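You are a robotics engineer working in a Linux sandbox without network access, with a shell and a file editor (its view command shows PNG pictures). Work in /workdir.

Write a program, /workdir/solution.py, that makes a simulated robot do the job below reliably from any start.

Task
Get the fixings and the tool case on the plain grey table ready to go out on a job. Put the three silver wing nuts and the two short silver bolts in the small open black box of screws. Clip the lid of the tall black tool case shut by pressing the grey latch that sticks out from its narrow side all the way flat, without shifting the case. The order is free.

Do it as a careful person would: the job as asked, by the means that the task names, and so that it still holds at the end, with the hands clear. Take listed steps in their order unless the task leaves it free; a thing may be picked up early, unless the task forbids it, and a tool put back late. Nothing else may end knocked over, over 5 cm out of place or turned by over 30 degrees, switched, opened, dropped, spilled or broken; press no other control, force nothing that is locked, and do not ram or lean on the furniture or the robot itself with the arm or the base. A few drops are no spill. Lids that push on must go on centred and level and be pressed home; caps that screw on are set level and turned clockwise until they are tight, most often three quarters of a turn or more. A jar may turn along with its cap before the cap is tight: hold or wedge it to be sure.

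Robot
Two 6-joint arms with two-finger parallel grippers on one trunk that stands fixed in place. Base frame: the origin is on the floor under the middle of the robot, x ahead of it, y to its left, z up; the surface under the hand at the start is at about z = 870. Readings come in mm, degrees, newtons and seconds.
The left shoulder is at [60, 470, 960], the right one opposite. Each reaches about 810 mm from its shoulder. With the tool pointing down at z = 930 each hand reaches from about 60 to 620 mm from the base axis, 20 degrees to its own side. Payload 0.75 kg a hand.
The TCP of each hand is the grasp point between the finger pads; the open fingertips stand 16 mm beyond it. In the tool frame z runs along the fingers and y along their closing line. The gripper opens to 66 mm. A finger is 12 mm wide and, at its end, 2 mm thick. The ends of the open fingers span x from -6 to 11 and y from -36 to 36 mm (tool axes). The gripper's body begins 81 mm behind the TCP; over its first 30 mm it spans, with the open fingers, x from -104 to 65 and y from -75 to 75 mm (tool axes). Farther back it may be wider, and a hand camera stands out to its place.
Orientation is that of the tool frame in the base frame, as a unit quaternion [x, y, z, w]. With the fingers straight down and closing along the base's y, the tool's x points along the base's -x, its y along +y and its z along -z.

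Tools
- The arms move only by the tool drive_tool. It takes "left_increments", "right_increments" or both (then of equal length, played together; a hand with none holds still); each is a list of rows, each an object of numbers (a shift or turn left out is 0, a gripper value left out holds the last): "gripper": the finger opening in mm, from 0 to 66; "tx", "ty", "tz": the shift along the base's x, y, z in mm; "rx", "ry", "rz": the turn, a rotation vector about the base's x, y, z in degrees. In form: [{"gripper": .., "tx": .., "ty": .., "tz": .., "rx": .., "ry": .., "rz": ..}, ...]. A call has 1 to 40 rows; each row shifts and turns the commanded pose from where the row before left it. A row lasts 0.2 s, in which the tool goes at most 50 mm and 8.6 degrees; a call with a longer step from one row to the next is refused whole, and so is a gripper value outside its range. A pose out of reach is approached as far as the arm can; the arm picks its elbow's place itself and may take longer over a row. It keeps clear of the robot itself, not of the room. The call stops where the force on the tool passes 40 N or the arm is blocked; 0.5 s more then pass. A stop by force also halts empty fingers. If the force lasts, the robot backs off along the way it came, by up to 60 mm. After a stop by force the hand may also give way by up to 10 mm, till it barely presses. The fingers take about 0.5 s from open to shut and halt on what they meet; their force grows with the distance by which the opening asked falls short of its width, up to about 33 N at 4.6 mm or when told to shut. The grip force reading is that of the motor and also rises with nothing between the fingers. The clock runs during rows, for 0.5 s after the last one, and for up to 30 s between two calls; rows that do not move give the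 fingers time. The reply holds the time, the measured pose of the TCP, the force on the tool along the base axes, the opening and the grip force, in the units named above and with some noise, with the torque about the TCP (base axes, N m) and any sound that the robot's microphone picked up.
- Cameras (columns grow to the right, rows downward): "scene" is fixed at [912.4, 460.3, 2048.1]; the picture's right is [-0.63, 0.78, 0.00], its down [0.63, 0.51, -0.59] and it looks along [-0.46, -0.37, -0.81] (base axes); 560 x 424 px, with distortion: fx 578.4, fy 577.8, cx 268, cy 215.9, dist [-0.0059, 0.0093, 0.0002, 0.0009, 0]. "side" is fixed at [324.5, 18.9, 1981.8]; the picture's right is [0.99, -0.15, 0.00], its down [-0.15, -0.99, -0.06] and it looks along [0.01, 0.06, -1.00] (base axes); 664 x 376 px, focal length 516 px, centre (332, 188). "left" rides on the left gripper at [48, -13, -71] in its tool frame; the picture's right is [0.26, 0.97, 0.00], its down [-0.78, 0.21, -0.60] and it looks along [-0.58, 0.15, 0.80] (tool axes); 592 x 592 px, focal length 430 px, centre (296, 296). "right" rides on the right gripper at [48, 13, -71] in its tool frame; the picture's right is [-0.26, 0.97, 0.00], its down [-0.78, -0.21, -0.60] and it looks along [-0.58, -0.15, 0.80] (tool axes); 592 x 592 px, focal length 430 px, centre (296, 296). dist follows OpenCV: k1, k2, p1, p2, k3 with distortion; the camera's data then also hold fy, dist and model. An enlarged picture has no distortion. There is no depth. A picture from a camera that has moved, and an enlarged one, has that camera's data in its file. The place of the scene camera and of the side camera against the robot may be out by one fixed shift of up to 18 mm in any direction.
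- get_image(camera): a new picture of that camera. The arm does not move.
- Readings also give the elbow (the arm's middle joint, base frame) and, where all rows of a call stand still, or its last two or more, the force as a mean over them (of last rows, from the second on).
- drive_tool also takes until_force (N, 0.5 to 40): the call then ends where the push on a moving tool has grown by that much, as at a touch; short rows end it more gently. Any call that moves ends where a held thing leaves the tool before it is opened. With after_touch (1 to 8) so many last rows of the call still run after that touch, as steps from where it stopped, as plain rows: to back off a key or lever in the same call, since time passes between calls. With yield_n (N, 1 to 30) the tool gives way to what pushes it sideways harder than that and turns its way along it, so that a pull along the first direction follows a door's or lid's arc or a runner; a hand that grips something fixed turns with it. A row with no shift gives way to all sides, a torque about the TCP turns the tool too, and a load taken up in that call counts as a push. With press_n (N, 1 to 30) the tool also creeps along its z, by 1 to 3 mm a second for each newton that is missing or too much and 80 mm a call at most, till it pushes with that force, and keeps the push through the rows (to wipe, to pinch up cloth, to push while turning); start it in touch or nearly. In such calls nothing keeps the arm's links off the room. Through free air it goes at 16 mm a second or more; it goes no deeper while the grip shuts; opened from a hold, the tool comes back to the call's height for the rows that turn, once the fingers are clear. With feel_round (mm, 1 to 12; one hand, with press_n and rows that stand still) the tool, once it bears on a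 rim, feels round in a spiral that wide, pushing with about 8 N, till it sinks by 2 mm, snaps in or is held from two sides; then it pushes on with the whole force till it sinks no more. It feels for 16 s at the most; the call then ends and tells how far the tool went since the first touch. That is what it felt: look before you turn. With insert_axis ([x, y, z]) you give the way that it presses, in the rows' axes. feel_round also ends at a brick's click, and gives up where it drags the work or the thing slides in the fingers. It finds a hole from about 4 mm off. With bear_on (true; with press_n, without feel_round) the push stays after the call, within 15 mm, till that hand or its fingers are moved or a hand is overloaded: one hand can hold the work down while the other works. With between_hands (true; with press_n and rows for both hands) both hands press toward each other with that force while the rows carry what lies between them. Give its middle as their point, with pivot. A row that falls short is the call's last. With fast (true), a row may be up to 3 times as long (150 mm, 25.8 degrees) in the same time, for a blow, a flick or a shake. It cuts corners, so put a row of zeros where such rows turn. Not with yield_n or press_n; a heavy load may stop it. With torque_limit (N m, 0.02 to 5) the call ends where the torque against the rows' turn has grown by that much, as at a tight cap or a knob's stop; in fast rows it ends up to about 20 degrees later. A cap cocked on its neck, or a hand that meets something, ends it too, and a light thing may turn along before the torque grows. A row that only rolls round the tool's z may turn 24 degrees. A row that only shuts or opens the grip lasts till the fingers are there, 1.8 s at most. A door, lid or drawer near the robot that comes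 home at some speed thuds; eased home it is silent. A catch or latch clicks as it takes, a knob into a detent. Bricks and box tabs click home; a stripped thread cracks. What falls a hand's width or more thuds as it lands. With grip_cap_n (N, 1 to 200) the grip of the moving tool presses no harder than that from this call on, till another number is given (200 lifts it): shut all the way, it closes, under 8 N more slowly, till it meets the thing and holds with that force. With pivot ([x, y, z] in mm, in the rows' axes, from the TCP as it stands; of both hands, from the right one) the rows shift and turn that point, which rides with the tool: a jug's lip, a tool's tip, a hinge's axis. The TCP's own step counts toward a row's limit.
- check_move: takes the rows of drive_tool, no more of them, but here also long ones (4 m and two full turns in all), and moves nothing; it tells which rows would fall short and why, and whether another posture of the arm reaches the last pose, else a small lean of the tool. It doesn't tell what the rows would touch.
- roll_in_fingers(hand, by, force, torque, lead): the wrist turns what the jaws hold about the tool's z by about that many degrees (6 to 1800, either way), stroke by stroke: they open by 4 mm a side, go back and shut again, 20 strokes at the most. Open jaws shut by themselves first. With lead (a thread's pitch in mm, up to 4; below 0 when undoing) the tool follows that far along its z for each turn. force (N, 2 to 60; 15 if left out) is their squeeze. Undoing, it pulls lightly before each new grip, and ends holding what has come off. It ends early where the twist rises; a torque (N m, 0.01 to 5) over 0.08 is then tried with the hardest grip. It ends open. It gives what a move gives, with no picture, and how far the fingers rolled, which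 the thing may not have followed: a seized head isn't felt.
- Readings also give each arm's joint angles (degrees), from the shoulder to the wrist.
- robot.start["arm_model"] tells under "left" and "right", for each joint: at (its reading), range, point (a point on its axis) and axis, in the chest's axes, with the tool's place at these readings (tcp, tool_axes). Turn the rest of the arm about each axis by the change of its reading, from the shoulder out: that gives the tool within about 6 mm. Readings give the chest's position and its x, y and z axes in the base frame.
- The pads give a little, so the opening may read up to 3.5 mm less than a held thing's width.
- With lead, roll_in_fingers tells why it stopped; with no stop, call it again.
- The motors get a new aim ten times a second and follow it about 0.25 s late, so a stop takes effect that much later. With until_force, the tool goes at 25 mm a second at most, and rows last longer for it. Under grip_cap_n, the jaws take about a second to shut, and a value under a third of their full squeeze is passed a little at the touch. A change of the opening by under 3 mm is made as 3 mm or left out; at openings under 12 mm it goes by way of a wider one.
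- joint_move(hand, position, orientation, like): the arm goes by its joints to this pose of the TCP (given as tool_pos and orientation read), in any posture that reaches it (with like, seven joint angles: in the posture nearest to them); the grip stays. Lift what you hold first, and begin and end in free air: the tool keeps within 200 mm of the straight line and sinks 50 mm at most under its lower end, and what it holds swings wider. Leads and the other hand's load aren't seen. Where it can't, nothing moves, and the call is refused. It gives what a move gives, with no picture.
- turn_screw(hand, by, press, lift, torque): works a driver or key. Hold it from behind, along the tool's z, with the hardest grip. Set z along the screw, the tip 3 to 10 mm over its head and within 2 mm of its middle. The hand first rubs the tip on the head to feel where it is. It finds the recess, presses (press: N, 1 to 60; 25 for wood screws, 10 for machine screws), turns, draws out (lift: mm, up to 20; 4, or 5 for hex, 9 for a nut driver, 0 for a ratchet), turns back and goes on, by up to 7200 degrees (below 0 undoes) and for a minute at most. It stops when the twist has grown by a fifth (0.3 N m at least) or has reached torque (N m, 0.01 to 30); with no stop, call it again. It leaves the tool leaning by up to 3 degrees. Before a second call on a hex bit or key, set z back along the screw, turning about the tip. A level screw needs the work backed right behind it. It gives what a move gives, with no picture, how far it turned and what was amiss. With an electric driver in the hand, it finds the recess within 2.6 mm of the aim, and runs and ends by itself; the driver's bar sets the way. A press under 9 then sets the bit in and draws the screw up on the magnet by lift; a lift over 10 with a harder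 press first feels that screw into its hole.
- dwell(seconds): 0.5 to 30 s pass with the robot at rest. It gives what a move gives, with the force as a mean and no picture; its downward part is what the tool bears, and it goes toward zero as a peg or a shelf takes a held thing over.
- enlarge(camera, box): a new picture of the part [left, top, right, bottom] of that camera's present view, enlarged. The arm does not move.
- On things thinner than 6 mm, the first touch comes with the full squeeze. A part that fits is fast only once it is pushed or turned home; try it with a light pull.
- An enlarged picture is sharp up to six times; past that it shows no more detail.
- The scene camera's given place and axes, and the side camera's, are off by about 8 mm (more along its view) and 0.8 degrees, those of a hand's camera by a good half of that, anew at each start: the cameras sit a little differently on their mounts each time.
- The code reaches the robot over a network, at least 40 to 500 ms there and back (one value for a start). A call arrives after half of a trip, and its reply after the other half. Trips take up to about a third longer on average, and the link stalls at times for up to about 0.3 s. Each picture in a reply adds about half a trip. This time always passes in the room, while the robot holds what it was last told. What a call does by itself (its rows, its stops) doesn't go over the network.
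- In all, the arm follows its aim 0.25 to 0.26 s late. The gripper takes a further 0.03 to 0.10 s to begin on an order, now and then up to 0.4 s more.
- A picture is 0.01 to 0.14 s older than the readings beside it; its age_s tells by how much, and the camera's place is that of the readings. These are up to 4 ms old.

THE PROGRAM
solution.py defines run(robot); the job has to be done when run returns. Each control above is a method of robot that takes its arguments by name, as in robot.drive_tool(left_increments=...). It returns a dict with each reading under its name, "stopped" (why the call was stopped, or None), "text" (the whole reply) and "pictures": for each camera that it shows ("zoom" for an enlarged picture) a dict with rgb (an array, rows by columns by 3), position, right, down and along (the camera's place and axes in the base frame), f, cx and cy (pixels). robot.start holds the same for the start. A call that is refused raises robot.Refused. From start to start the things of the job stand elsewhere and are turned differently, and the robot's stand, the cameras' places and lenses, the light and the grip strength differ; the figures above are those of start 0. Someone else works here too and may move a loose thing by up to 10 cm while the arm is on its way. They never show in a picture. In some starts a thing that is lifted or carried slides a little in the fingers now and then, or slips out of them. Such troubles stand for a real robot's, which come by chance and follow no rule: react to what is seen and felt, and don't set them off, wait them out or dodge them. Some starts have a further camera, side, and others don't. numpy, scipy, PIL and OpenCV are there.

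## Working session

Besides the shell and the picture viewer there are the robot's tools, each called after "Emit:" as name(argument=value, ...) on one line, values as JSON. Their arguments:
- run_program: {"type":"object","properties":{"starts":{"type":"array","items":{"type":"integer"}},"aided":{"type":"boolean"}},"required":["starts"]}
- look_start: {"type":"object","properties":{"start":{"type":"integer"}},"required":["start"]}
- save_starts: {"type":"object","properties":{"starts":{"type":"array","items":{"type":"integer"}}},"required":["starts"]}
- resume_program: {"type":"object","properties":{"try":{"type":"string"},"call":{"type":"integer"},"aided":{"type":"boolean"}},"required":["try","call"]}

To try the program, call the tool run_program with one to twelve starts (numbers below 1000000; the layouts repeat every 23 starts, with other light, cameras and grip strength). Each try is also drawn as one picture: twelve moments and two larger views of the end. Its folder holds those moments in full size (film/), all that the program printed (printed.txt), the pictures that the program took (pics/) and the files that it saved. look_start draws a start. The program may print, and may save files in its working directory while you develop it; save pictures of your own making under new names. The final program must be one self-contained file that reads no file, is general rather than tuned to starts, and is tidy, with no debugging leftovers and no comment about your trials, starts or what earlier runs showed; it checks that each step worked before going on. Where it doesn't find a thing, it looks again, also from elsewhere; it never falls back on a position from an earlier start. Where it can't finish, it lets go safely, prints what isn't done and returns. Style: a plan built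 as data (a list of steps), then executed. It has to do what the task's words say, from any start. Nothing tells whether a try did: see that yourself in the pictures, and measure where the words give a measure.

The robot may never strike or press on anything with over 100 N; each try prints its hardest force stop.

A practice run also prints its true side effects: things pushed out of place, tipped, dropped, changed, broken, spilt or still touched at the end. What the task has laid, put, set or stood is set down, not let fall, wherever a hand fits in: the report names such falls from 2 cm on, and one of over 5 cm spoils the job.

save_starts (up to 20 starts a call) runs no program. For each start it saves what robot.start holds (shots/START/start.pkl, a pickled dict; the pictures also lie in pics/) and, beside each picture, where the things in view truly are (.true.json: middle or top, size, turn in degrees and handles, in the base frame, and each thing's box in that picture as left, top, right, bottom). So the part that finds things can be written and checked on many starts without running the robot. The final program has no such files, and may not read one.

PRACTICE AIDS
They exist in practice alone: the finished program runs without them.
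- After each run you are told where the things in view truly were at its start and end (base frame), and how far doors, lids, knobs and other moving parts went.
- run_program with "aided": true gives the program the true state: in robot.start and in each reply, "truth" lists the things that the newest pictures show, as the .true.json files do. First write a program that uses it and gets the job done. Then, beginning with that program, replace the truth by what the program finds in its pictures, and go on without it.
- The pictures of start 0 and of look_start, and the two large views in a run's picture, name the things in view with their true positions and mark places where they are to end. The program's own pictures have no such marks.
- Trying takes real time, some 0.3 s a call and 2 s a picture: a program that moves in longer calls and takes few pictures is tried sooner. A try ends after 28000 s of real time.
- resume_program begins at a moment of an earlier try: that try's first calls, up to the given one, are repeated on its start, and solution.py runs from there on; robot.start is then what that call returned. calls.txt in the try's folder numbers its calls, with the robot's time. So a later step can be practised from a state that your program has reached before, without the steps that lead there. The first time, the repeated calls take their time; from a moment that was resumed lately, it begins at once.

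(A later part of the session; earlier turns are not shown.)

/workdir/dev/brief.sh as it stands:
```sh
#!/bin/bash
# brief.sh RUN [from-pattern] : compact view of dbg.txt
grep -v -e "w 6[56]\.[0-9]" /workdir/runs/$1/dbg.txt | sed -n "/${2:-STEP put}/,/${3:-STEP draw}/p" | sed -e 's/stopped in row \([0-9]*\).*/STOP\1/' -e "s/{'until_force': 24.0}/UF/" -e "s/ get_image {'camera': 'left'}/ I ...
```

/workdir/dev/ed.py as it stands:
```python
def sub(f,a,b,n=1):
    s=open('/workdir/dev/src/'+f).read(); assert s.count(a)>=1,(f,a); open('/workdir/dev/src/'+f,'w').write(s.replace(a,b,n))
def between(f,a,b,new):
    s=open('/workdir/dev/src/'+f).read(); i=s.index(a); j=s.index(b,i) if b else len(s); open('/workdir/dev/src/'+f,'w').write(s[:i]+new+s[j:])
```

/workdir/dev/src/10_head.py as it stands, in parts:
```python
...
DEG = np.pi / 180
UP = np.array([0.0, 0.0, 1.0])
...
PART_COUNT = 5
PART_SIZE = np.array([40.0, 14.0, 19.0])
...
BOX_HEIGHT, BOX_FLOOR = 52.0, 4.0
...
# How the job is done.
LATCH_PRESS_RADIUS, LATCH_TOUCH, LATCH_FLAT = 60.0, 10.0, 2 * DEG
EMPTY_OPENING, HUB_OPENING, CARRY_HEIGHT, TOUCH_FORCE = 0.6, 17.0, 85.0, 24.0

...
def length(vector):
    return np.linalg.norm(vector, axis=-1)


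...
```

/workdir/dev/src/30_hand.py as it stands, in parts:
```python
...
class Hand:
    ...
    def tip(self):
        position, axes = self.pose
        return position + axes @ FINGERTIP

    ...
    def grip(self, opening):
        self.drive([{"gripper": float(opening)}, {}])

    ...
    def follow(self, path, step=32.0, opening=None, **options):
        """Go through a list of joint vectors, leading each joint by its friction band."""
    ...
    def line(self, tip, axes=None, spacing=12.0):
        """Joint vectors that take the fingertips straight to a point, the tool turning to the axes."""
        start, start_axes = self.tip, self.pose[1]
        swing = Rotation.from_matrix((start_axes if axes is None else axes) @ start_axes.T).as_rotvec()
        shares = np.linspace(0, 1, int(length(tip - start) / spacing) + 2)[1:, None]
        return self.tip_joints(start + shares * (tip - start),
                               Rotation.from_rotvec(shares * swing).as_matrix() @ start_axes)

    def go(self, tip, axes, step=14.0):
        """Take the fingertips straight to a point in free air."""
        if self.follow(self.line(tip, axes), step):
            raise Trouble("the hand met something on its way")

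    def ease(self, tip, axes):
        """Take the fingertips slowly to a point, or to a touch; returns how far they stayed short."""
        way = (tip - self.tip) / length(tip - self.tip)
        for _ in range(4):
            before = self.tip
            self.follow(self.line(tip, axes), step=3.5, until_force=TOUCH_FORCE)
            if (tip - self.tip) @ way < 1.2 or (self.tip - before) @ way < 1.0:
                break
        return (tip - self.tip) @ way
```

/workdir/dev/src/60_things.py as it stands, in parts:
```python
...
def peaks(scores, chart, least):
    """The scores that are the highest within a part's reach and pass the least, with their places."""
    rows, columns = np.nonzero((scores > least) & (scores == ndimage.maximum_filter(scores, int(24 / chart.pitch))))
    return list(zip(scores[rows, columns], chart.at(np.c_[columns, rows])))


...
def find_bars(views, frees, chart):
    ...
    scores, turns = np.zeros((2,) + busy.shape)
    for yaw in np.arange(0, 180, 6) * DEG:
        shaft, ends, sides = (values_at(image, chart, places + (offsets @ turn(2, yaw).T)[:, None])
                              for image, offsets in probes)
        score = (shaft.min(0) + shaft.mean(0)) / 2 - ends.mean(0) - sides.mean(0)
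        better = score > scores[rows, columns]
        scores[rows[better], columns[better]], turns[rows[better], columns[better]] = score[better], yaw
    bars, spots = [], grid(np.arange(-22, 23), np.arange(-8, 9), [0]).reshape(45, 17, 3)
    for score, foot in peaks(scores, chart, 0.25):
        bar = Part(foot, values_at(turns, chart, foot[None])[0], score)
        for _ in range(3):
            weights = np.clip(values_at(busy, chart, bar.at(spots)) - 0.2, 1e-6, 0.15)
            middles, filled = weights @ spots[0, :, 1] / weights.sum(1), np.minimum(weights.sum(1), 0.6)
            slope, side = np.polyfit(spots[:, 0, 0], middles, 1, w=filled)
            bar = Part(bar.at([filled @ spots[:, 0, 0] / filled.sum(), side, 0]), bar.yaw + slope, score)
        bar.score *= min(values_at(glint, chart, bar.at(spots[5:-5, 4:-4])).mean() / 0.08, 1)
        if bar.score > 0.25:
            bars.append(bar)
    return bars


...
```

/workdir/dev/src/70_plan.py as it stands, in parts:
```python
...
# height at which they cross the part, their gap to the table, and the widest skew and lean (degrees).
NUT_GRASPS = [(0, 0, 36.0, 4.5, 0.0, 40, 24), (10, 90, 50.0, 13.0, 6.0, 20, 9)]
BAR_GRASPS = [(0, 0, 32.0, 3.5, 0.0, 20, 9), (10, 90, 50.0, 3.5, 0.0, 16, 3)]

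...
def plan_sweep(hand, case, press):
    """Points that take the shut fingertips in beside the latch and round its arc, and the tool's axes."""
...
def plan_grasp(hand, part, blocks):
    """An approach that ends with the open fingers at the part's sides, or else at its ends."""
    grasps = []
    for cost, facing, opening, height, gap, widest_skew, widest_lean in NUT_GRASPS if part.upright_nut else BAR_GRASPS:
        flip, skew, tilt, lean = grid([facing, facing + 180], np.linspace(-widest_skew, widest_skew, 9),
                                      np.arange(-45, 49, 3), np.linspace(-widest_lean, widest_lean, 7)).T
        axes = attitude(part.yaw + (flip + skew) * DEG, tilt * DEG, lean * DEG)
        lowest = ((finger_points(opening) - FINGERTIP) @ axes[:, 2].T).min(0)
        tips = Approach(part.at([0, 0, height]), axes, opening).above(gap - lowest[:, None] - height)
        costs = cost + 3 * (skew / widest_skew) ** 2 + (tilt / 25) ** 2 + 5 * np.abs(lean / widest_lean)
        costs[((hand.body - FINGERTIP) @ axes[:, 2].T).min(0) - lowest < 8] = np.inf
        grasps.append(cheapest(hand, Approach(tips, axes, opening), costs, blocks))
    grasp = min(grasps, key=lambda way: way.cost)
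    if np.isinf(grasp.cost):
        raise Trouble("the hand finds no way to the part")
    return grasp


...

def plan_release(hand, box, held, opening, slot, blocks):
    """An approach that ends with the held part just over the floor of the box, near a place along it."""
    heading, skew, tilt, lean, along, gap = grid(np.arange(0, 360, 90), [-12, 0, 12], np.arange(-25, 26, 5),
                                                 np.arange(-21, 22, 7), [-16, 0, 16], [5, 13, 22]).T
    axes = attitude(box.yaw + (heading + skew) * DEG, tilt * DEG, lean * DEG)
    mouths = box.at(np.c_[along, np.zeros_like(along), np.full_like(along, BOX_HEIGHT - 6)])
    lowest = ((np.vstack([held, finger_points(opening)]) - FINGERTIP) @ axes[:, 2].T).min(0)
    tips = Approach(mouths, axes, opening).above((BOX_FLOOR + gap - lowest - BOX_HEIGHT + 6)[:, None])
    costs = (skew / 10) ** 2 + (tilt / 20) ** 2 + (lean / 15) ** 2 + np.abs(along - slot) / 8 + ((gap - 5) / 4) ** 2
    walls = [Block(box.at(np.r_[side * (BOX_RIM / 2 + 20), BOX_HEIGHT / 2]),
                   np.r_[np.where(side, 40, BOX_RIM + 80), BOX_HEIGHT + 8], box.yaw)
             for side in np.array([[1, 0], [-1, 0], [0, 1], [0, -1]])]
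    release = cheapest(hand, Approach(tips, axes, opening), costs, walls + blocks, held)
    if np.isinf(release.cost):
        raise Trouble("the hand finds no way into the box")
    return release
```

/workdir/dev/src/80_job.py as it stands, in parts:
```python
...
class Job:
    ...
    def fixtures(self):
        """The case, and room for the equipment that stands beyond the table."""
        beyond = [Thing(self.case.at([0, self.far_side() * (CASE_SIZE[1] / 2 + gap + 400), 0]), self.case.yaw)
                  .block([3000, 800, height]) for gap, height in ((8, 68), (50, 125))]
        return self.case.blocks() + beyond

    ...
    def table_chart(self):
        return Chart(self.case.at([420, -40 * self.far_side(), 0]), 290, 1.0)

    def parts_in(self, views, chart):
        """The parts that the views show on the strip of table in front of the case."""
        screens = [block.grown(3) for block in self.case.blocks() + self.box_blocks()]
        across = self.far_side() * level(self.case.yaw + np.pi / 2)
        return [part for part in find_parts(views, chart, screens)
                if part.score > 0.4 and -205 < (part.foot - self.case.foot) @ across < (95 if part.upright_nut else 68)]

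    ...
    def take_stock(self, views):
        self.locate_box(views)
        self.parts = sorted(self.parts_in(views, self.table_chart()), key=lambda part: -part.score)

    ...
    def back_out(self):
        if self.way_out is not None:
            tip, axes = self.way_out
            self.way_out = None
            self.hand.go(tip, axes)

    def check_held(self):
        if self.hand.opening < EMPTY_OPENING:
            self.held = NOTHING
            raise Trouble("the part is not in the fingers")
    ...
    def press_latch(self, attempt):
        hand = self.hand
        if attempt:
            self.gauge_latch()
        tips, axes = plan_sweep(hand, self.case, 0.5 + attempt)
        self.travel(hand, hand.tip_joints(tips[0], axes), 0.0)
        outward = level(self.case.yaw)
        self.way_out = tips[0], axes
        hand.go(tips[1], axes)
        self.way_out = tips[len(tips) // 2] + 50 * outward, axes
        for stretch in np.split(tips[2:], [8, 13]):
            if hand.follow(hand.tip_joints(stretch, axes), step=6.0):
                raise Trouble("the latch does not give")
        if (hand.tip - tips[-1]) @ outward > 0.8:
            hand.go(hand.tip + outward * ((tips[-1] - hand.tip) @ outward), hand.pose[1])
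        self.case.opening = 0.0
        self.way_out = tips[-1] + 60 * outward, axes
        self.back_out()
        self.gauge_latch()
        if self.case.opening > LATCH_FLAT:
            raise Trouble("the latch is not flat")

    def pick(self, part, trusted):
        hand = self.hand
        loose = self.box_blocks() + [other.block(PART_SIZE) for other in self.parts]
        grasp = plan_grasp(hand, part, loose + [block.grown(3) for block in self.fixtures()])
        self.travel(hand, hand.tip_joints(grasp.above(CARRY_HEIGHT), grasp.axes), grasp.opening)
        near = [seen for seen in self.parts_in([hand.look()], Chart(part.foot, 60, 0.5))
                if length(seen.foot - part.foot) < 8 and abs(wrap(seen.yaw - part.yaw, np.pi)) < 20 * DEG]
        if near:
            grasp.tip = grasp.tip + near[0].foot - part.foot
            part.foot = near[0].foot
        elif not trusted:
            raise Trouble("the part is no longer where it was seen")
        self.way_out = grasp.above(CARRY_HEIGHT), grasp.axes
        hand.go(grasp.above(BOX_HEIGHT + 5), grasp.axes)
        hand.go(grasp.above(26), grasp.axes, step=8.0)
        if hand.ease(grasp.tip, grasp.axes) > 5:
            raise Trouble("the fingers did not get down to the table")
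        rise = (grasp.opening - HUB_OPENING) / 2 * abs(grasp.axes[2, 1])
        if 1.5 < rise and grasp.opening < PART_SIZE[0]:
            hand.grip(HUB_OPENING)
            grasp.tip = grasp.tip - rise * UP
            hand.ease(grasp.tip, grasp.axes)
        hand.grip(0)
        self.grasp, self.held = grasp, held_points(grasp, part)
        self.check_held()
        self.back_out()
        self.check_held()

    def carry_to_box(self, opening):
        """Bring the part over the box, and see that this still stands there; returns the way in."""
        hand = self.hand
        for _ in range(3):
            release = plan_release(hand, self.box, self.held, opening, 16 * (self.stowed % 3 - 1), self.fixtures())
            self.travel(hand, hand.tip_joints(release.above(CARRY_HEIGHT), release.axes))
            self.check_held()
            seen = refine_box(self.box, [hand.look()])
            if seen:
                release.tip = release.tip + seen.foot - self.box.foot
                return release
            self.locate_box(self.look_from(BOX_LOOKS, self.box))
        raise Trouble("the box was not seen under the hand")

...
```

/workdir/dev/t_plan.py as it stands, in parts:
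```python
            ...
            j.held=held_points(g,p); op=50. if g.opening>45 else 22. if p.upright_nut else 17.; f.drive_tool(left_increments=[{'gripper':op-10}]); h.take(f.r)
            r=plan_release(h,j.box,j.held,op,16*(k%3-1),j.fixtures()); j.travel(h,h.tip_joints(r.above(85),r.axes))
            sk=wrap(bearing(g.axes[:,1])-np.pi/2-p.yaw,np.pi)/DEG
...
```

```bash
cd /workdir/dev; python3 - <<'E'
from ed import *
sub('10_head.py','60.0, 10.0, 2 * DEG','60.0, 10.2, 1 * DEG')
sub('10_head.py','EMPTY_OPENING, HUB_OPENING, CARRY_HEIGHT, TOUCH_FORCE = 0.6, 17.0, 85.0, 24.0','EMPTY_OPENING, CARRY_HEIGHT, TOUCH_FORCE = 0.6, 85.0, 24.0\nFAINT_SCORE, SURE_SCORE = 0.25, 0.42')
sub('80_job.py','plan_sweep(hand, self.case, 0.5 + attempt)','plan_sweep(hand, self.case, 1.5 * attempt)')
between('30_hand.py','    def ease',None,'''    def ease(self, tip, axes):
        """Take the fingertips slowly to a point, or to a light touch; returns how far they stayed short."""
        way = (tip - self.tip) / length(tip - self.tip)
        for _ in range(4):
            before = self.tip
            stopped = self.follow(self.line(tip, axes), step=3.5, until_force=TOUCH_FORCE)
            short = (tip - self.tip) @ way
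            if short > 6 and not stopped:
                self.follow(self.line(self.tip - short * way, axes), step=3.5)
                break
            if short < 1.2 or (self.tip - before) @ way < 1.0:
                break
        return short
''')
sub('70_plan.py','(0, 0, 36.0, 4.5, 0.0, 40, 24), (10, 90, 50.0, 13.0, 6.0, 20, 9)','(0, 0, 35.0, 4.5, 0.0, 40, 9), (6, 90, 50.0, 13.0, 5.0, 20, 9)')
sub('70_plan.py','(0, 0, 32.0, 3.5, 0.0, 20, 9)','(0, 0, 30.0, 3.5, 0.0, 20, 6)')
sub('70_plan.py','5 * np.abs(lean / widest_lean)','3 * np.abs(lean / widest_lean)')
sub('70_plan.py','''def plan_release(hand, box, held, opening, slot, blocks):
    """An approach that ends with the held part just over the floor of the box, near a place along it."""''','''def plan_release(hand, box, held, opening, stowed, blocks):
    """An approach that ends with the held part low in the box, beside or on the ones stowed before."""
    slot, heap = 16 * (stowed % 3 - 1), min(6 + 2 * stowed, 14)''')
sub('70_plan.py','[-16, 0, 16], [5, 13, 22]).T','[-16, 0, 16], [0, 7, 15]).T')
sub('70_plan.py','(BOX_FLOOR + gap - lowest','(BOX_FLOOR + heap + gap - lowest')
sub('70_plan.py','((gap - 5) / 4) ** 2','(gap / 3) ** 2')
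sub('80_job.py','opening, 16 * (self.stowed % 3 - 1), self.fixtures())','opening, self.stowed, self.fixtures())')
sub('../t_plan.py','16*(k%3-1)','k')
sub('80_job.py','''        rise = (grasp.opening - HUB_OPENING) / 2 * abs(grasp.axes[2, 1])
        if 1.5 < rise and grasp.opening < PART_SIZE[0]:
            hand.grip(HUB_OPENING)
            grasp.tip = grasp.tip - rise * UP
            hand.ease(grasp.tip, grasp.axes)
''','')
sub('80_job.py','if part.score > 0.4 and -205 <','if -205 <')
sub('80_job.py','''        self.parts = sorted(self.parts_in(views, self.table_chart()), key=lambda part: -part.score)''','''        least = FAINT_SCORE if self.stowed < PART_COUNT else SURE_SCORE
        self.parts = sorted((part for part in self.parts_in(views, self.table_chart()) if part.score > least),
                            key=lambda part: -part.score)''')
sub('80_job.py','for other in self.parts]','for other in self.parts[:PART_COUNT - self.stowed - 1]]')
sub('60_things.py','peaks(scores, chart, 0.25)','peaks(scores, chart, FAINT_SCORE)')
sub('60_things.py','if bar.score > 0.25:','if bar.score > FAINT_SCORE:')
sub('80_job.py','''            self.hand.go(tip, axes)

''','''            self.hand.go(tip, axes)
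            if self.hand.tip[2] < tip[2] - 12:
                self.hand.go(tip, axes)

''')
E
python3 build.py; python3 t_plan.py; python3 build.py devtail exp_full
```

```text
0 2s | rel 5/6/-16 6/8/0 4/10/11 5/12/-16 7/14/0
1 2s | rel 6/6/-16 6/8/0 6/11/15 7/12/-16 7/14/0
2 3s | rel 4/6/-16 5/8/0 5/10/14 5/12/-16 7/15/-4
3 3s [2 h -30 t 39 l  0 sk-80 c2 r578] | rel 5/6/-13 5/9/2 8/10/-0 5/13/-13 7/14/4
4 2s [2 h-187 t-27 l  0 sk-10 c42 r575] | rel 5/8/-12 5/8/3 5/10/20 5/12/-12 5/14/9
5 3s | rel 4/6/-16 5/8/0 4/10/16 7/12/-16 7/14/0
6 3s | rel 4/6/-16 5/8/-1 6/10/14 7/13/-17 7/15/-4
7 2s [2 h -67 t 39 l  0 sk-30 c11 r548] | rel 4/6/-16 7/8/0 6/10/13 7/12/-16 7/15/-2
8 2s [2 h-200 t-30 l  0 sk-30 c20 r541] | rel 4/6/-16 5/8/-3 5/10/10 7/13/-17 7/15/-2
9 3s | rel 5/9/-13 5/10/4 4/10/9 4/14/-11 5/14/10
10 2s [4 h-165 t-15 l  0 sk5 c12 r482] | rel 5/6/-15 5/8/2 5/10/18 7/13/-15 7/14/2
11 2s | rel 6/6/-16 5/9/-2 6/10/13 5/12/-18 7/14/-2
12 3s [2 h  82 t-18 l -9 sk33 c9 r582] | rel 5/7/-14 5/8/4 5/10/18 5/13/-13 6/14/4
13 2s | rel 6/6/-16 6/8/0 4/10/11 7/12/-16 5/14/0
14 4s [0 h-227 t-36 l  0 sk20 c12 r412] [2 h-252 t -6 l  0 sk10 c10 r512] | rel 5/6/-15 4/8/-4 4/10/15 4/13/-16 4/15/-0
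15 3s [1 h-232 t-39 l  0 sk40 c12 r448] | rel 4/6/-16 8/8/-7 5/10/14 7/13/-17 7/15/-2
16 4s [1 h-191 t-21 l  0 sk-85 c15 r540] [2 h-179 t-15 l  0 sk10 c8 r572] | rel 6/6/-15 8/8/0 5/10/16 5/12/-14 6/14/2
17 3s | rel 4/6/-16 7/8/0 4/10/11 7/13/-17 6/14/-4
18 2s [2 h   2 t 30 l -6 sk-43 c19 r583] | rel 4/6/-16 7/8/0 7/10/10 7/13/-17 6/14/-4
19 4s | rel 3/13/-6 2/8/-1 1/17/12 2/13/-16 3/15/-0
20 5s [2 h -17 t 21 l  0 sk0 c12 r525] | rel 3/6/-15 1/15/0 4/10/10 4/13/-16 4/15/0
21 2s [2 h  21 t 33 l  0 sk-40 c24 r578] | rel 5/6/-16 6/8/0 7/10/13 7/12/-16 7/15/-2
22 3s [2 h-225 t-42 l -3 sk-28 c8 r479] | rel 4/6/-16 7/8/0 6/10/16 7/12/-16 7/14/0
```

Emit:
run_program(starts=[12,15,16,18,20,21,22,7])

```text
start 12: the program ran to its end; ended at 439 s after 192 calls; force stops 1, the hardest at 40 N; side effects: none; picture: runs/012_start12/film.png
truly, at the start (base frame, mm): wing nut middle [456.0, 239.0, 880.0], turned 12.0 degrees; box of wood screws middle [416.0, 27.0, 896.0], turned 154.0 degrees; wing nut middle [507.0, 172.0, 880.0], turned 33.0 degrees; wing nut middle [413.0, -67.0, 880.0], turned 49.0 degrees; short hex bolt middle [347.0, 162.0, 874.0], turned -90.0 degrees; short hex bolt middle [313.0, 42.0, 874.0], turned -90.0 degrees; tool case catch middle [525.0, -95.0, 1070.0], turned to 70.0 degrees (shut 0.0, open 80.0); black tool case middle [445.0, -286.0, 1090.0], turned 90.0 degrees; tool case lid middle [549.0, -291.0, 1072.0], turned to 0.0 degrees (shut 0.0, open 170.0); left magnet knob middle [623.0, -475.0, 921.0], turned to 0.0 degrees (shut 0.0, open 180.0); magnetic board comb middle [628.0, -557.0, 882.0], slid to 0.0 (shut 0.0, open 9.0)
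truly, at the end (base frame, mm): wing nut middle [443.0, 13.0, 883.0], turned 33.0 degrees; box of wood screws middle [415.0, 28.0, 896.0], turned 154.0 degrees; wing nut middle [421.0, 24.0, 883.0], turned 81.0 degrees; wing nut middle [431.0, 15.0, 890.0], turned -24.0 degrees; short hex bolt middle [436.0, 25.0, 877.0], turned -24.0 degrees; tool case catch middle [500.0, -121.0, 1070.0], turned to -0.0 degrees (shut 0.0, open 80.0); black tool case middle [444.0, -287.0, 1090.0], turned 90.0 degrees; tool case lid middle [549.0, -291.0, 1072.0], turned to 0.0 degrees (shut 0.0, open 170.0)
truly, parts that move: tool case catch turns from 0 (shut) to 80 (open) degrees: 70 at the start, -0 to 70 on the way, -0 at the end; tool case lid turns from 0 (shut) to 170 (open) degrees: 0 at the start, 0 to 0 on the way, 0 at the end; left magnet knob turns from 0 (shut) to 180 (open) degrees: 0 at the start, 0 to 0 on the way, 0 at the end; magnetic board comb slides from 0 (shut) to 9 (open) mm: 0 at the start, 0 to 0 on the way, 0 at the end; middle outfeed drawer slides from 0 (shut) to 220 (open) mm: 0 at the start, 0 to 0 on the way, 0 at the end; right outfeed drawer slides from 0 (shut) to 220 (open) mm: 0 at the start, 0 to 0 on the way, 0 at the end
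T: put part 5 of  0 the part did not get into the box
T: see that no pa 0 a part was still on the table

start 15: the program ran to its end; ended at 302 s after 166 calls; force stops 0; side effects: none; picture: runs/012_start15/film.png
truly, at the start (base frame, mm): wing nut middle [406.0, 236.0, 880.0], turned -79.0 degrees; box of wood screws middle [454.0, 67.0, 896.0], turned -93.0 degrees; wing nut middle [536.0, 158.0, 880.0], turned -92.0 degrees; wing nut middle [380.0, -30.0, 880.0], turned -29.0 degrees; short hex bolt middle [347.0, 162.0, 874.0], turned -90.0 degrees; short hex bolt middle [313.0, 42.0, 874.0], turned -90.0 degrees; tool case catch middle [525.0, -95.0, 1070.0], turned to 70.0 degrees (shut 0.0, open 80.0); black tool case middle [445.0, -286.0, 1090.0], turned 90.0 degrees; tool case lid middle [549.0, -291.0, 1072.0], turned to 0.0 degrees (shut 0.0, open 170.0); left magnet knob middle [623.0, -475.0, 921.0], turned to 0.0 degrees (shut 0.0, open 180.0); magnetic board comb middle [628.0, -557.0, 882.0], slid to 0.0 (shut 0.0, open 9.0)
truly, at the end (base frame, mm): wing nut middle [440.0, 94.0, 879.0], turned 72.0 degrees; box of wood screws middle [454.0, 68.0, 896.0], turned -93.0 degrees; wing nut middle [459.0, 93.0, 884.0], turned -78.0 degrees; wing nut middle [448.0, 75.0, 880.0], turned -8.0 degrees; short hex bolt middle [453.0, 59.0, 877.0], turned -96.0 degrees; short hex bolt middle [461.0, 42.0, 877.0], turned 95.0 degrees; tool case catch middle [495.0, -128.0, 1070.0], turned to -0.0 degrees (shut 0.0, open 80.0); black tool case middle [441.0, -294.0, 1090.0], turned 91.0 degrees; tool case lid middle [546.0, -297.0, 1072.0], turned to 0.0 degrees (shut 0.0, open 170.0); left outfeed drawer middle [364.0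, 635.0, 726.0], slid to 0.0 (shut 0.0, open 220.0)
truly, parts that move: tool case catch turns from 0 (shut) to 80 (open) degrees: 70 at the start, -0 to 70 on the way, -0 at the end; tool case lid turns from 0 (shut) to 170 (open) degrees: 0 at the start, 0 to 0 on the way, 0 at the end; left magnet knob turns from 0 (shut) to 180 (open) degrees: 0 at the start, 0 to 0 on the way, 0 at the end; magnetic board comb slides from 0 (shut) to 9 (open) mm: 0 at the start, 0 to 0 on the way, 0 at the end; middle outfeed drawer slides from 0 (shut) to 220 (open) mm: 0 at the start, 0 to 0 on the way, 0 at the end; right outfeed drawer slides from 0 (shut) to 220 (open) mm: 0 at the start, 0 to 0 on the way, 0 at the end; left outfeed drawer slides from 0 (shut) to 220 (open) mm: 0 at the start, 0 to 0 on the way, 0 at the end
T: put part 5 of  0 the part did not get into the box

start 16: the program ran to its end; ended at 321 s after 149 calls; force stops 0; side effects: none; picture: runs/012_start16/film.png
truly, at the start (base frame, mm): wing nut middle [315.0, 170.0, 880.0], turned 106.0 degrees; box of wood screws middle [405.0, 86.0, 896.0], turned -173.0 degrees; wing nut middle [540.0, 116.0, 880.0], turned 74.0 degrees; wing nut middle [434.0, 9.0, 880.0], turned -9.0 degrees; short hex bolt middle [347.0, 212.0, 874.0], turned -90.0 degrees; short hex bolt middle [313.0, 92.0, 874.0], turned -90.0 degrees; tool case catch middle [525.0, -45.0, 1070.0], turned to 70.0 degrees (shut 0.0, open 80.0); black tool case middle [445.0, -236.0, 1090.0], turned 90.0 degrees; tool case lid middle [549.0, -241.0, 1072.0], turned to 0.0 degrees (shut 0.0, open 170.0); left magnet knob middle [623.0, -425.0, 921.0], turned to 0.0 degrees (shut 0.0, open 180.0); magnetic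 board comb middle [628.0, -507.0, 882.0], slid to 0.0 (shut 0.0, open 9.0)
truly, at the end (base frame, mm): wing nut middle [385.0, 81.0, 883.0], turned 103.0 degrees; box of wood screws middle [401.0, 87.0, 896.0], turned -172.0 degrees; wing nut middle [422.0, 86.0, 883.0], turned -98.0 degrees; wing nut middle [402.0, 95.0, 883.0], turned 94.0 degrees; short hex bolt middle [385.0, 101.0, 881.0], turned -44.0 degrees; short hex bolt middle [379.0, 77.0, 884.0], turned 119.0 degrees; tool case catch middle [500.0, -72.0, 1070.0], turned to -0.0 degrees (shut 0.0, open 80.0); black tool case middle [444.0, -237.0, 1090.0], turned 90.0 degrees; tool case lid middle [549.0, -241.0, 1072.0], turned to 0.0 degrees (shut 0.0, open 170.0)
truly, parts that move: tool case catch turns from 0 (shut) to 80 (open) degrees: 70 at the start, -0 to 70 on the way, -0 at the end; tool case lid turns from 0 (shut) to 170 (open) degrees: 0 at the start, 0 to 0 on the way, 0 at the end; left magnet knob turns from 0 (shut) to 180 (open) degrees: 0 at the start, 0 to 0 on the way, 0 at the end; magnetic board comb slides from 0 (shut) to 9 (open) mm: 0 at the start, 0 to 0 on the way, 0 at the end; middle outfeed drawer slides from 0 (shut) to 220 (open) mm: 0 at the start, 0 to 0 on the way, 0 at the end; right outfeed drawer slides from 0 (shut) to 220 (open) mm: 0 at the start, 0 to 0 on the way, 0 at the end
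T: put part 3 of  0 the part is not in the fingers

start 18: the program ran to its end; ended at 234 s after 129 calls; force stops 0; side effects: none; picture: runs/012_start18/film.png
truly, at the start (base frame, mm): wing nut middle [279.0, 175.0, 880.0], turned -108.0 degrees; box of wood screws middle [386.0, 51.0, 896.0], turned -94.0 degrees; wing nut middle [472.0, 170.0, 880.0], turned 24.0 degrees; wing nut middle [536.0, 17.0, 880.0], turned -135.0 degrees; short hex bolt middle [347.0, 212.0, 874.0], turned -90.0 degrees; short hex bolt middle [313.0, 92.0, 874.0], turned -90.0 degrees; tool case catch middle [525.0, -45.0, 1070.0], turned to 70.0 degrees (shut 0.0, open 80.0); black tool case middle [445.0, -236.0, 1090.0], turned 90.0 degrees; tool case lid middle [549.0, -241.0, 1072.0], turned to 0.0 degrees (shut 0.0, open 170.0); left magnet knob middle [623.0, -425.0, 921.0], turned to 0.0 degrees (shut 0.0, open 180.0); magnetic board comb middle [628.0, -507.0, 882.0], slid to 0.0 (shut 0.0, open 9.0)
truly, at the end (base frame, mm): wing nut middle [382.0, 45.0, 883.0], turned 158.0 degrees; box of wood screws middle [386.0, 45.0, 896.0], turned -93.0 degrees; wing nut middle [383.0, 13.0, 883.0], turned 21.0 degrees; wing nut middle [401.0, 58.0, 884.0], turned 156.0 degrees; short hex bolt middle [384.0, 29.0, 878.0], turned -92.0 degrees; short hex bolt middle [374.0, 42.0, 884.0], turned 70.0 degrees; tool case catch middle [499.0, -74.0, 1070.0], turned to -0.0 degrees (shut 0.0, open 80.0); black tool case middle [444.0, -240.0, 1090.0], turned 90.0 degrees; tool case lid middle [548.0, -244.0, 1072.0], turned to 0.0 degrees (shut 0.0, open 170.0)
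truly, parts that move: tool case catch turns from 0 (shut) to 80 (open) degrees: 70 at the start, -0 to 70 on the way, -0 at the end; tool case lid turns from 0 (shut) to 170 (open) degrees: 0 at the start, 0 to 0 on the way, 0 at the end; left magnet knob turns from 0 (shut) to 180 (open) degrees: 0 at the start, 0 to 0 on the way, 0 at the end; magnetic board comb slides from 0 (shut) to 9 (open) mm: 0 at the start, 0 to 0 on the way, 0 at the end; middle outfeed drawer slides from 0 (shut) to 220 (open) mm: 0 at the start, 0 to 0 on the way, 0 at the end

start 20: the program ran to its end; ended at 369 s after 170 calls; force stops 1, the hardest at 40 N; side effects: short bolt is still touched; picture: runs/012_start20/film.png
truly, at the start (base frame, mm): wing nut middle [351.0, 385.0, 880.0], turned -40.0 degrees; box of wood screws middle [431.0, 60.0, 896.0], turned 38.0 degrees; wing nut middle [521.0, 196.0, 880.0], turned 87.0 degrees; wing nut middle [532.0, 130.0, 880.0], turned 163.0 degrees; short hex bolt middle [347.0, 262.0, 874.0], turned -90.0 degrees; short hex bolt middle [313.0, 142.0, 874.0], turned -90.0 degrees; tool case catch middle [525.0, 5.0, 1070.0], turned to 70.0 degrees (shut 0.0, open 80.0); black tool case middle [445.0, -186.0, 1090.0], turned 90.0 degrees; tool case lid middle [549.0, -191.0, 1072.0], turned to 0.0 degrees (shut 0.0, open 170.0); left magnet knob middle [623.0, -375.0, 921.0], turned to 0.0 degrees (shut 0.0, open 180.0); magnetic board comb middle [628.0, -457.0, 882.0], slid to 0.0 (shut 0.0, open 9.0)
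truly, at the end (base frame, mm): wing nut middle [448.0, 57.0, 884.0], turned -47.0 degrees; box of wood screws middle [431.0, 61.0, 896.0], turned 37.0 degrees; wing nut middle [413.0, 38.0, 883.0], turned -58.0 degrees; wing nut middle [449.0, 71.0, 883.0], turned -43.0 degrees; short hex bolt middle [239.0, 451.0, 1116.0], turned 58.0 degrees; short hex bolt middle [423.0, 48.0, 882.0], turned 171.0 degrees; tool case catch middle [500.0, -24.0, 1070.0], turned to -0.0 degrees (shut 0.0, open 80.0); black tool case middle [444.0, -190.0, 1090.0], turned 90.0 degrees; tool case lid middle [549.0, -194.0, 1072.0], turned to 0.0 degrees (shut 0.0, open 170.0)
truly, parts that move: tool case catch turns from 0 (shut) to 80 (open) degrees: 70 at the start, -0 to 70 on the way, -0 at the end; tool case lid turns from 0 (shut) to 170 (open) degrees: 0 at the start, 0 to 0 on the way, 0 at the end; left magnet knob turns from 0 (shut) to 180 (open) degrees: 0 at the start, 0 to 0 on the way, 0 at the end; magnetic board comb slides from 0 (shut) to 9 (open) mm: 0 at the start, 0 to 0 on the way, 0 at the end; middle outfeed drawer slides from 0 (shut) to 220 (open) mm: 0 at the start, 0 to 0 on the way, 0 at the end
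T: see that no pa 0 a part was still on the table

start 21: the program ran to its end; ended at 334 s after 164 calls; force stops 2, the hardest at 40 N; side effects: none; picture: runs/012_start21/film.png
truly, at the start (base frame, mm): wing nut middle [431.0, 76.0, 880.0], turned -127.0 degrees; box of wood screws middle [488.0, 200.0, 896.0], turned -2.0 degrees; wing nut middle [408.0, 314.0, 880.0], turned -160.0 degrees; wing nut middle [532.0, 73.0, 880.0], turned -119.0 degrees; short hex bolt middle [347.0, 212.0, 874.0], turned -90.0 degrees; short hex bolt middle [313.0, 92.0, 874.0], turned -90.0 degrees; tool case catch middle [525.0, -45.0, 1070.0], turned to 70.0 degrees (shut 0.0, open 80.0); black tool case middle [445.0, -236.0, 1090.0], turned 90.0 degrees; tool case lid middle [549.0, -241.0, 1072.0], turned to 0.0 degrees (shut 0.0, open 170.0); left magnet knob middle [623.0, -425.0, 921.0], turned to 0.0 degrees (shut 0.0, open 180.0); magnetic board comb middle [628.0, -507.0, 882.0], slid to 0.0 (shut 0.0, open 9.0)
truly, at the end (base frame, mm): wing nut middle [512.0, 198.0, 883.0], turned -94.0 degrees; box of wood screws middle [485.0, 200.0, 896.0], turned -3.0 degrees; wing nut middle [488.0, 200.0, 883.0], turned -92.0 degrees; wing nut middle [466.0, 198.0, 883.0], turned -61.0 degrees; short hex bolt middle [479.0, 207.0, 878.0], turned 179.0 degrees; short hex bolt middle [501.0, 197.0, 878.0], turned -4.0 degrees; tool case catch middle [501.0, -73.0, 1070.0], turned to -0.0 degrees (shut 0.0, open 80.0); black tool case middle [445.0, -238.0, 1090.0], turned 90.0 degrees; tool case lid middle [549.0, -243.0, 1072.0], turned to 0.0 degrees (shut 0.0, open 170.0)
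truly, parts that move: tool case catch turns from 0 (shut) to 80 (open) degrees: 70 at the start, -0 to 70 on the way, -0 at the end; tool case lid turns from 0 (shut) to 170 (open) degrees: 0 at the start, 0 to 0 on the way, 0 at the end; left magnet knob turns from 0 (shut) to 180 (open) degrees: 0 at the start, 0 to 0 on the way, 0 at the end; magnetic board comb slides from 0 (shut) to 9 (open) mm: 0 at the start, 0 to 0 on the way, 0 at the end; middle outfeed drawer slides from 0 (shut) to 220 (open) mm: 0 at the start, 0 to 0 on the way, 0 at the end
T: see that no pa 0 a part was still on the table

start 22: the program ran to its end; ended at 286 s after 142 calls; force stops 0; side effects: none; picture: runs/012_start22/film.png
truly, at the start (base frame, mm): wing nut middle [338.0, 359.0, 880.0], turned 14.0 degrees; box of wood screws middle [431.0, 170.0, 896.0], turned -88.0 degrees; wing nut middle [496.0, 334.0, 880.0], turned 134.0 degrees; wing nut middle [466.0, 2.0, 880.0], turned -17.0 degrees; short hex bolt middle [347.0, 262.0, 874.0], turned -90.0 degrees; short hex bolt middle [313.0, 142.0, 874.0], turned -90.0 degrees; tool case catch middle [525.0, 5.0, 1070.0], turned to 70.0 degrees (shut 0.0, open 80.0); black tool case middle [445.0, -186.0, 1090.0], turned 90.0 degrees; tool case lid middle [549.0, -191.0, 1072.0], turned to 0.0 degrees (shut 0.0, open 170.0); left magnet knob middle [623.0, -375.0, 921.0], turned to 0.0 degrees (shut 0.0, open 180.0); magnetic board comb middle [628.0, -457.0, 882.0], slid to 0.0 (shut 0.0, open 9.0)
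truly, at the end (base frame, mm): wing nut middle [428.0, 151.0, 883.0], turned -168.0 degrees; box of wood screws middle [431.0, 168.0, 896.0], turned -87.0 degrees; wing nut middle [429.0, 168.0, 883.0], turned -178.0 degrees; wing nut middle [429.0, 155.0, 892.0], turned 84.0 degrees; short hex bolt middle [437.0, 168.0, 894.0], turned -60.0 degrees; tool case catch middle [500.0, -21.0, 1070.0], turned to -0.0 degrees (shut 0.0, open 80.0); black tool case middle [444.0, -186.0, 1090.0], turned 90.0 degrees; tool case lid middle [549.0, -191.0, 1072.0], turned to 0.0 degrees (shut 0.0, open 170.0)
truly, parts that move: tool case catch turns from 0 (shut) to 80 (open) degrees: 70 at the start, -0 to 70 on the way, -0 at the end; tool case lid turns from 0 (shut) to 170 (open) degrees: 0 at the start, 0 to 0 on the way, 0 at the end; left magnet knob turns from 0 (shut) to 180 (open) degrees: 0 at the start, 0 to 0 on the way, 0 at the end; magnetic board comb slides from 0 (shut) to 9 (open) mm: 0 at the start, 0 to 0 on the way, 0 at the end; middle outfeed drawer slides from 0 (shut) to 220 (open) mm: 0 at the start, 0 to 0 on the way, 0 at the end; small magnetic board comb slides from 0 (shut) to 8 (open) mm: -0 at the start, -0 to -0 on the way, -0 at the end

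start 7: the program ran to its end; ended at 245 s after 133 calls; force stops 0; side effects: none; picture: runs/012_start7/film.png
truly, at the start (base frame, mm): wing nut middle [276.0, 148.0, 880.0], turned 145.0 degrees; box of wood screws middle [396.0, 88.0, 896.0], turned -103.0 degrees; wing nut middle [413.0, 248.0, 880.0], turned 100.0 degrees; wing nut middle [504.0, -26.0, 880.0], turned -37.0 degrees; short hex bolt middle [347.0, 212.0, 874.0], turned -90.0 degrees; short hex bolt middle [313.0, 92.0, 874.0], turned -90.0 degrees; tool case catch middle [525.0, -45.0, 1070.0], turned to 70.0 degrees (shut 0.0, open 80.0); black tool case middle [445.0, -236.0, 1090.0], turned 90.0 degrees; tool case lid middle [549.0, -241.0, 1072.0], turned to 0.0 degrees (shut 0.0, open 170.0); left magnet knob middle [623.0, -425.0, 921.0], turned to 0.0 degrees (shut 0.0, open 180.0); magnetic board comb middle [628.0, -507.0, 882.0], slid to 0.0 (shut 0.0, open 9.0)
truly, at the end (base frame, mm): wing nut middle [397.0, 85.0, 883.0], turned 165.0 degrees; box of wood screws middle [395.0, 86.0, 896.0], turned -102.0 degrees; wing nut middle [397.0, 61.0, 883.0], turned 170.0 degrees; wing nut middle [395.0, 103.0, 884.0], turned -160.0 degrees; short hex bolt middle [383.0, 78.0, 878.0], turned 70.0 degrees; short hex bolt middle [384.0, 70.0, 882.0], turned -93.0 degrees; tool case catch middle [498.0, -73.0, 1070.0], turned to -0.0 degrees (shut 0.0, open 80.0); black tool case middle [443.0, -239.0, 1090.0], turned 91.0 degrees; tool case lid middle [548.0, -242.0, 1072.0], turned to 0.0 degrees (shut 0.0, open 170.0)
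truly, parts that move: tool case catch turns from 0 (shut) to 80 (open) degrees: 70 at the start, -0 to 70 on the way, -0 at the end; tool case lid turns from 0 (shut) to 170 (open) degrees: 0 at the start, 0 to 0 on the way, 0 at the end; left magnet knob turns from 0 (shut) to 180 (open) degrees: 0 at the start, 0 to 0 on the way, 0 at the end; magnetic board comb slides from 0 (shut) to 9 (open) mm: 0 at the start, 0 to 0 on the way, 0 at the end; middle outfeed drawer slides from 0 (shut) to 220 (open) mm: 0 at the start, 0 to 0 on the way, 0 at the end
```

```bash
cd /workdir/dev
W=170 ./brief.sh 012_start20 "part 5 of" "XXX"
```

```text
== STEP put part 5 of 5 in the box 0
>> plan_grasp way [346.7 258.5 869.8] h   9 t  0 l  0
  106 l t232 7  [351.1, 263.0, 980.2] F [11.7, -9.0, 1.6] w 29.7 0.1  ['stops so far: 1, the hardest at 40 N']
img 107
>> find_parts [B[345.  259.5] y5 s0.65]
  108 l t235 5  [345.0, 267.2, 943.9] F [2.3, 0.2, 8.8] w 29.7 0.0  ['stops so far: 1, the hardest at 40 N']
    go [345.  259.5 926.8] err [-1.9  2.6  0.7] 
  109 l t237 6  [343.8, 266.1, 909.2] F [2.0, -0.8, 7.3] w 29.7 0.2  ['stops so far: 1, the hardest at 40 N']
    go [345.  259.5 895.8] err [-3.2  1.7 -3. ] 
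  110 l t239 9 UF [343.9, 265.7, 886.3] F [-0.3, -2.2, 21.0] w 28.8 0.0  ['stops so far: 1, the hardest at 40 N']
    ease [345.  259.5 869.8] err [-3.   1.4  0.1] short 0.6
  111 l t241 2  [344.8, 264.4, 886.2] F [0.9, -3.8, 18.2] w 4.8 33.3  ['stops so far: 1, the hardest at 40 N']
  112 l t244 9  [343.2, 269.6, 965.6] F [1.9, 0.8, -9.3] w 4.8 32.8  ['stops so far: 1, the hardest at 40 N']
    go [345.  259.5 954.8] err [-3.9  5.1 -5.6] 
>> plan_release way [436.3  52.4 889.1] h  38 t  0 l -7
  113 l t247 8  [430.8, 70.2, 991.7] F [-18.4, 20.3, -8.7] w 4.8 33.1  ['stops so far: 1, the hardest at 40 N']
img 114
>> refine_box thing [441.5  63.6] y37.5
  115 l t249 5  [441.1, 74.7, 972.9] F [3.0, -2.7, 6.0] w 4.8 32.9  ['stops so far: 1, the hardest at 40 N']
    go [438.5  67.4 955.1] err [ 1.4 -0.8  1.6] 
  116 l t250 3  [441.4, 74.4, 953.3] F [2.5, -2.8, 7.1] w 4.8 32.9  ['stops so far: 1, the hardest at 40 N']
    go [439.6  66.1 941.1] err [ 0.6  0.3 -4. ] 
  117 l t253 9 UF [442.0, 70.8, 927.9] F [3.2, -3.5, 6.7] w 4.8 33.2  ['stops so far: 1, the hardest at 40 N']
    ease [441.4  63.7 917.1] err [-0.6 -0.9 -5.4] short -5.4
  118 l t256 9 UF [444.0, 67.3, 900.8] F [2.9, -3.9, 5.7] w 4.8 33.0  ['stops so far: 1, the hardest at 40 N']
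    ease [443.5  61.  889.1] err [-0.8 -1.7 -4.5] short -4.5
  119 l t257 2  [444.0, 67.5, 900.0] F [-0.1, -1.5, 5.4] w 16.7 0.0  ['stops so far: 1, the hardest at 40 N']
  120 l t260 9  [436.6, 78.5, 975.4] F [0.2, 0.2, -8.8] w 16.7 0.0  ['stops so far: 1, the hardest at 40 N']
    go [437.1  69.3 974.1] err [ -2.    1.4 -15. ] 
  121 l t261 2  [438.0, 76.9, 991.0] F [0.1, -0.6, -7.9] w 16.7 0.0  ['stops so far: 1, the hardest at 40 N']
    go [437.1  69.3 974.1] err [-0.3 -0.5  0.7] 
== STEP see that no part is left on the table 0
img 123 125 127 129 131 133 135 137
>> refine_box thing [433.3  54.1] y37.6
>> find_box thing [433.3  54.1] y37.6
>> find_parts [N[353.3 380.9] y140 s0.86, B[699.3 -61.1] y0 s0.84, B[697.2 212.1] y112 s0.54, B[237.2 379.9] y149 s0.45, B[553.6 220.2] y92 s0.42, B[222.  -41.7] y90 s0.4
>> plan_grasp way [353.3 380.9 869.8] h -40 t  0 l  0
  138 l t301 9  [351.4, 382.8, 972.9] F [14.0, -4.1, 1.0] w 34.6 0.0  ['stops so far: 1, the hardest at 40 N']
img 139
>> find_parts [N[353.3 381.9] y140 s0.89]
  140 l t304 4  [350.7, 384.9, 944.4] F [1.6, 0.2, 7.9] w 34.6 0.1  ['stops so far: 1, the hardest at 40 N']
    go [353.3 381.9 926.8] err [-2.3  1.   1.3] 
  141 l t306 6  [350.9, 384.6, 909.3] F [1.0, -1.9, 7.4] w 34.6 0.1  ['stops so far: 1, the hardest at 40 N']
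    go [353.3 381.9 895.8] err [-2.2  0.8 -2.8] 
  142 l t308 9 UF [351.8, 383.9, 886.1] F [4.4, 1.2, 21.2] w 34.6 0.1  ['stops so far: 1, the hardest at 40 N']
    ease [353.3 381.9 869.8] err [-1.4  0.3 -0. ] short 0.1
  143 l t310 2  [351.2, 383.1, 885.8] F [2.9, 0.9, 20.7] w 11.6 33.2  ['stops so far: 1, the hardest at 40 N']
  144 l t312 9  [351.4, 385.7, 967.6] F [0.8, -1.9, -9.7] w 11.6 33.0  ['stops so far: 1, the hardest at 40 N']
    go [353.3 381.9 954.8] err [-1.8  1.7 -3.5] 
>> plan_release way [446.1  58.8 892.1] h -54 t 10 l -7
  145 l t316 10  [447.2, 84.3, 991.7] F [-19.8, 17.5, -8.1] w 11.6 33.2  ['stops so far: 1, the hardest at 40 N']
img 146
>> refine_box thing [434.4  55.7] y37.2
  147 l t318 4  [450.3, 79.3, 976.6] F [3.4, -2.4, 6.8] w 11.6 32.3  ['stops so far: 1, the hardest at 40 N']
    go [446.7  74.5 958.1] err [ 2.4 -0.9  2.6] 
  148 l t320 4  [447.5, 77.1, 955.5] F [2.9, -2.5, 6.4] w 11.6 33.7  ['stops so far: 1, the hardest at 40 N']
    go [446.9  71.5 944.1] err [-0.7 -0.  -4.5] 
  149 l t322 8 UF [448.2, 72.3, 932.3] F [2.9, -1.5, 5.5] w 11.6 33.0  ['stops so far: 1, the hardest at 40 N']
    ease [447.1  66.3 920.1] err [-0.2  0.5 -3.7] short -3.5
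  150 l t325 10 UF [448.7, 65.9, 905.2] F [0.2, 0.0, 8.4] w 11.6 32.7  ['stops so far: 1, the hardest at 40 N']
    ease [447.3  60.3 892.1] err [ 0.1  0.1 -2.8] short -2.7
  151 l t327 2  [448.1, 63.7, 905.1] F [10.6, -8.8, 13.0] w 19.7 0.1  ['stops so far: 1, the hardest at 40 N']
  152 l t330 10  [446.3, 86.8, 979.1] F [-0.3, -0.7, -8.5] w 21.6 0.0  ['stops so far: 1, the hardest at 40 N']
    go [446.6  78.6 977.1] err [ -1.9   2.8 -14. ] 
  153 l t331 2  [448.1, 85.3, 993.0] F [0.3, -1.5, -6.9] w 21.6 0.0  ['stops so far: 1, the hardest at 40 N']
    go [446.6  78.6 977.1] err [0.2 1.  0. ] 
== TROUBLE a part was still on the table
== STEP see that no part is left on the table 1
img 155 157 159 161 163 165 167 169
>> refine_box thing [434.  55.] y37.0
>> find_box thing [434.  55.] y37.0
>> find_parts [B[699.3 -60.9] y1 s0.81, B[702.8 213.4] y110 s0.58, B[239.2 378.2] y20 s0.44, B[222.9 -45. ] y89 s0.39, B[564.8 248.6] y19 s0.38, B[553.5 221.2] y96 s0.36,
== STEP draw the hand back 0
```

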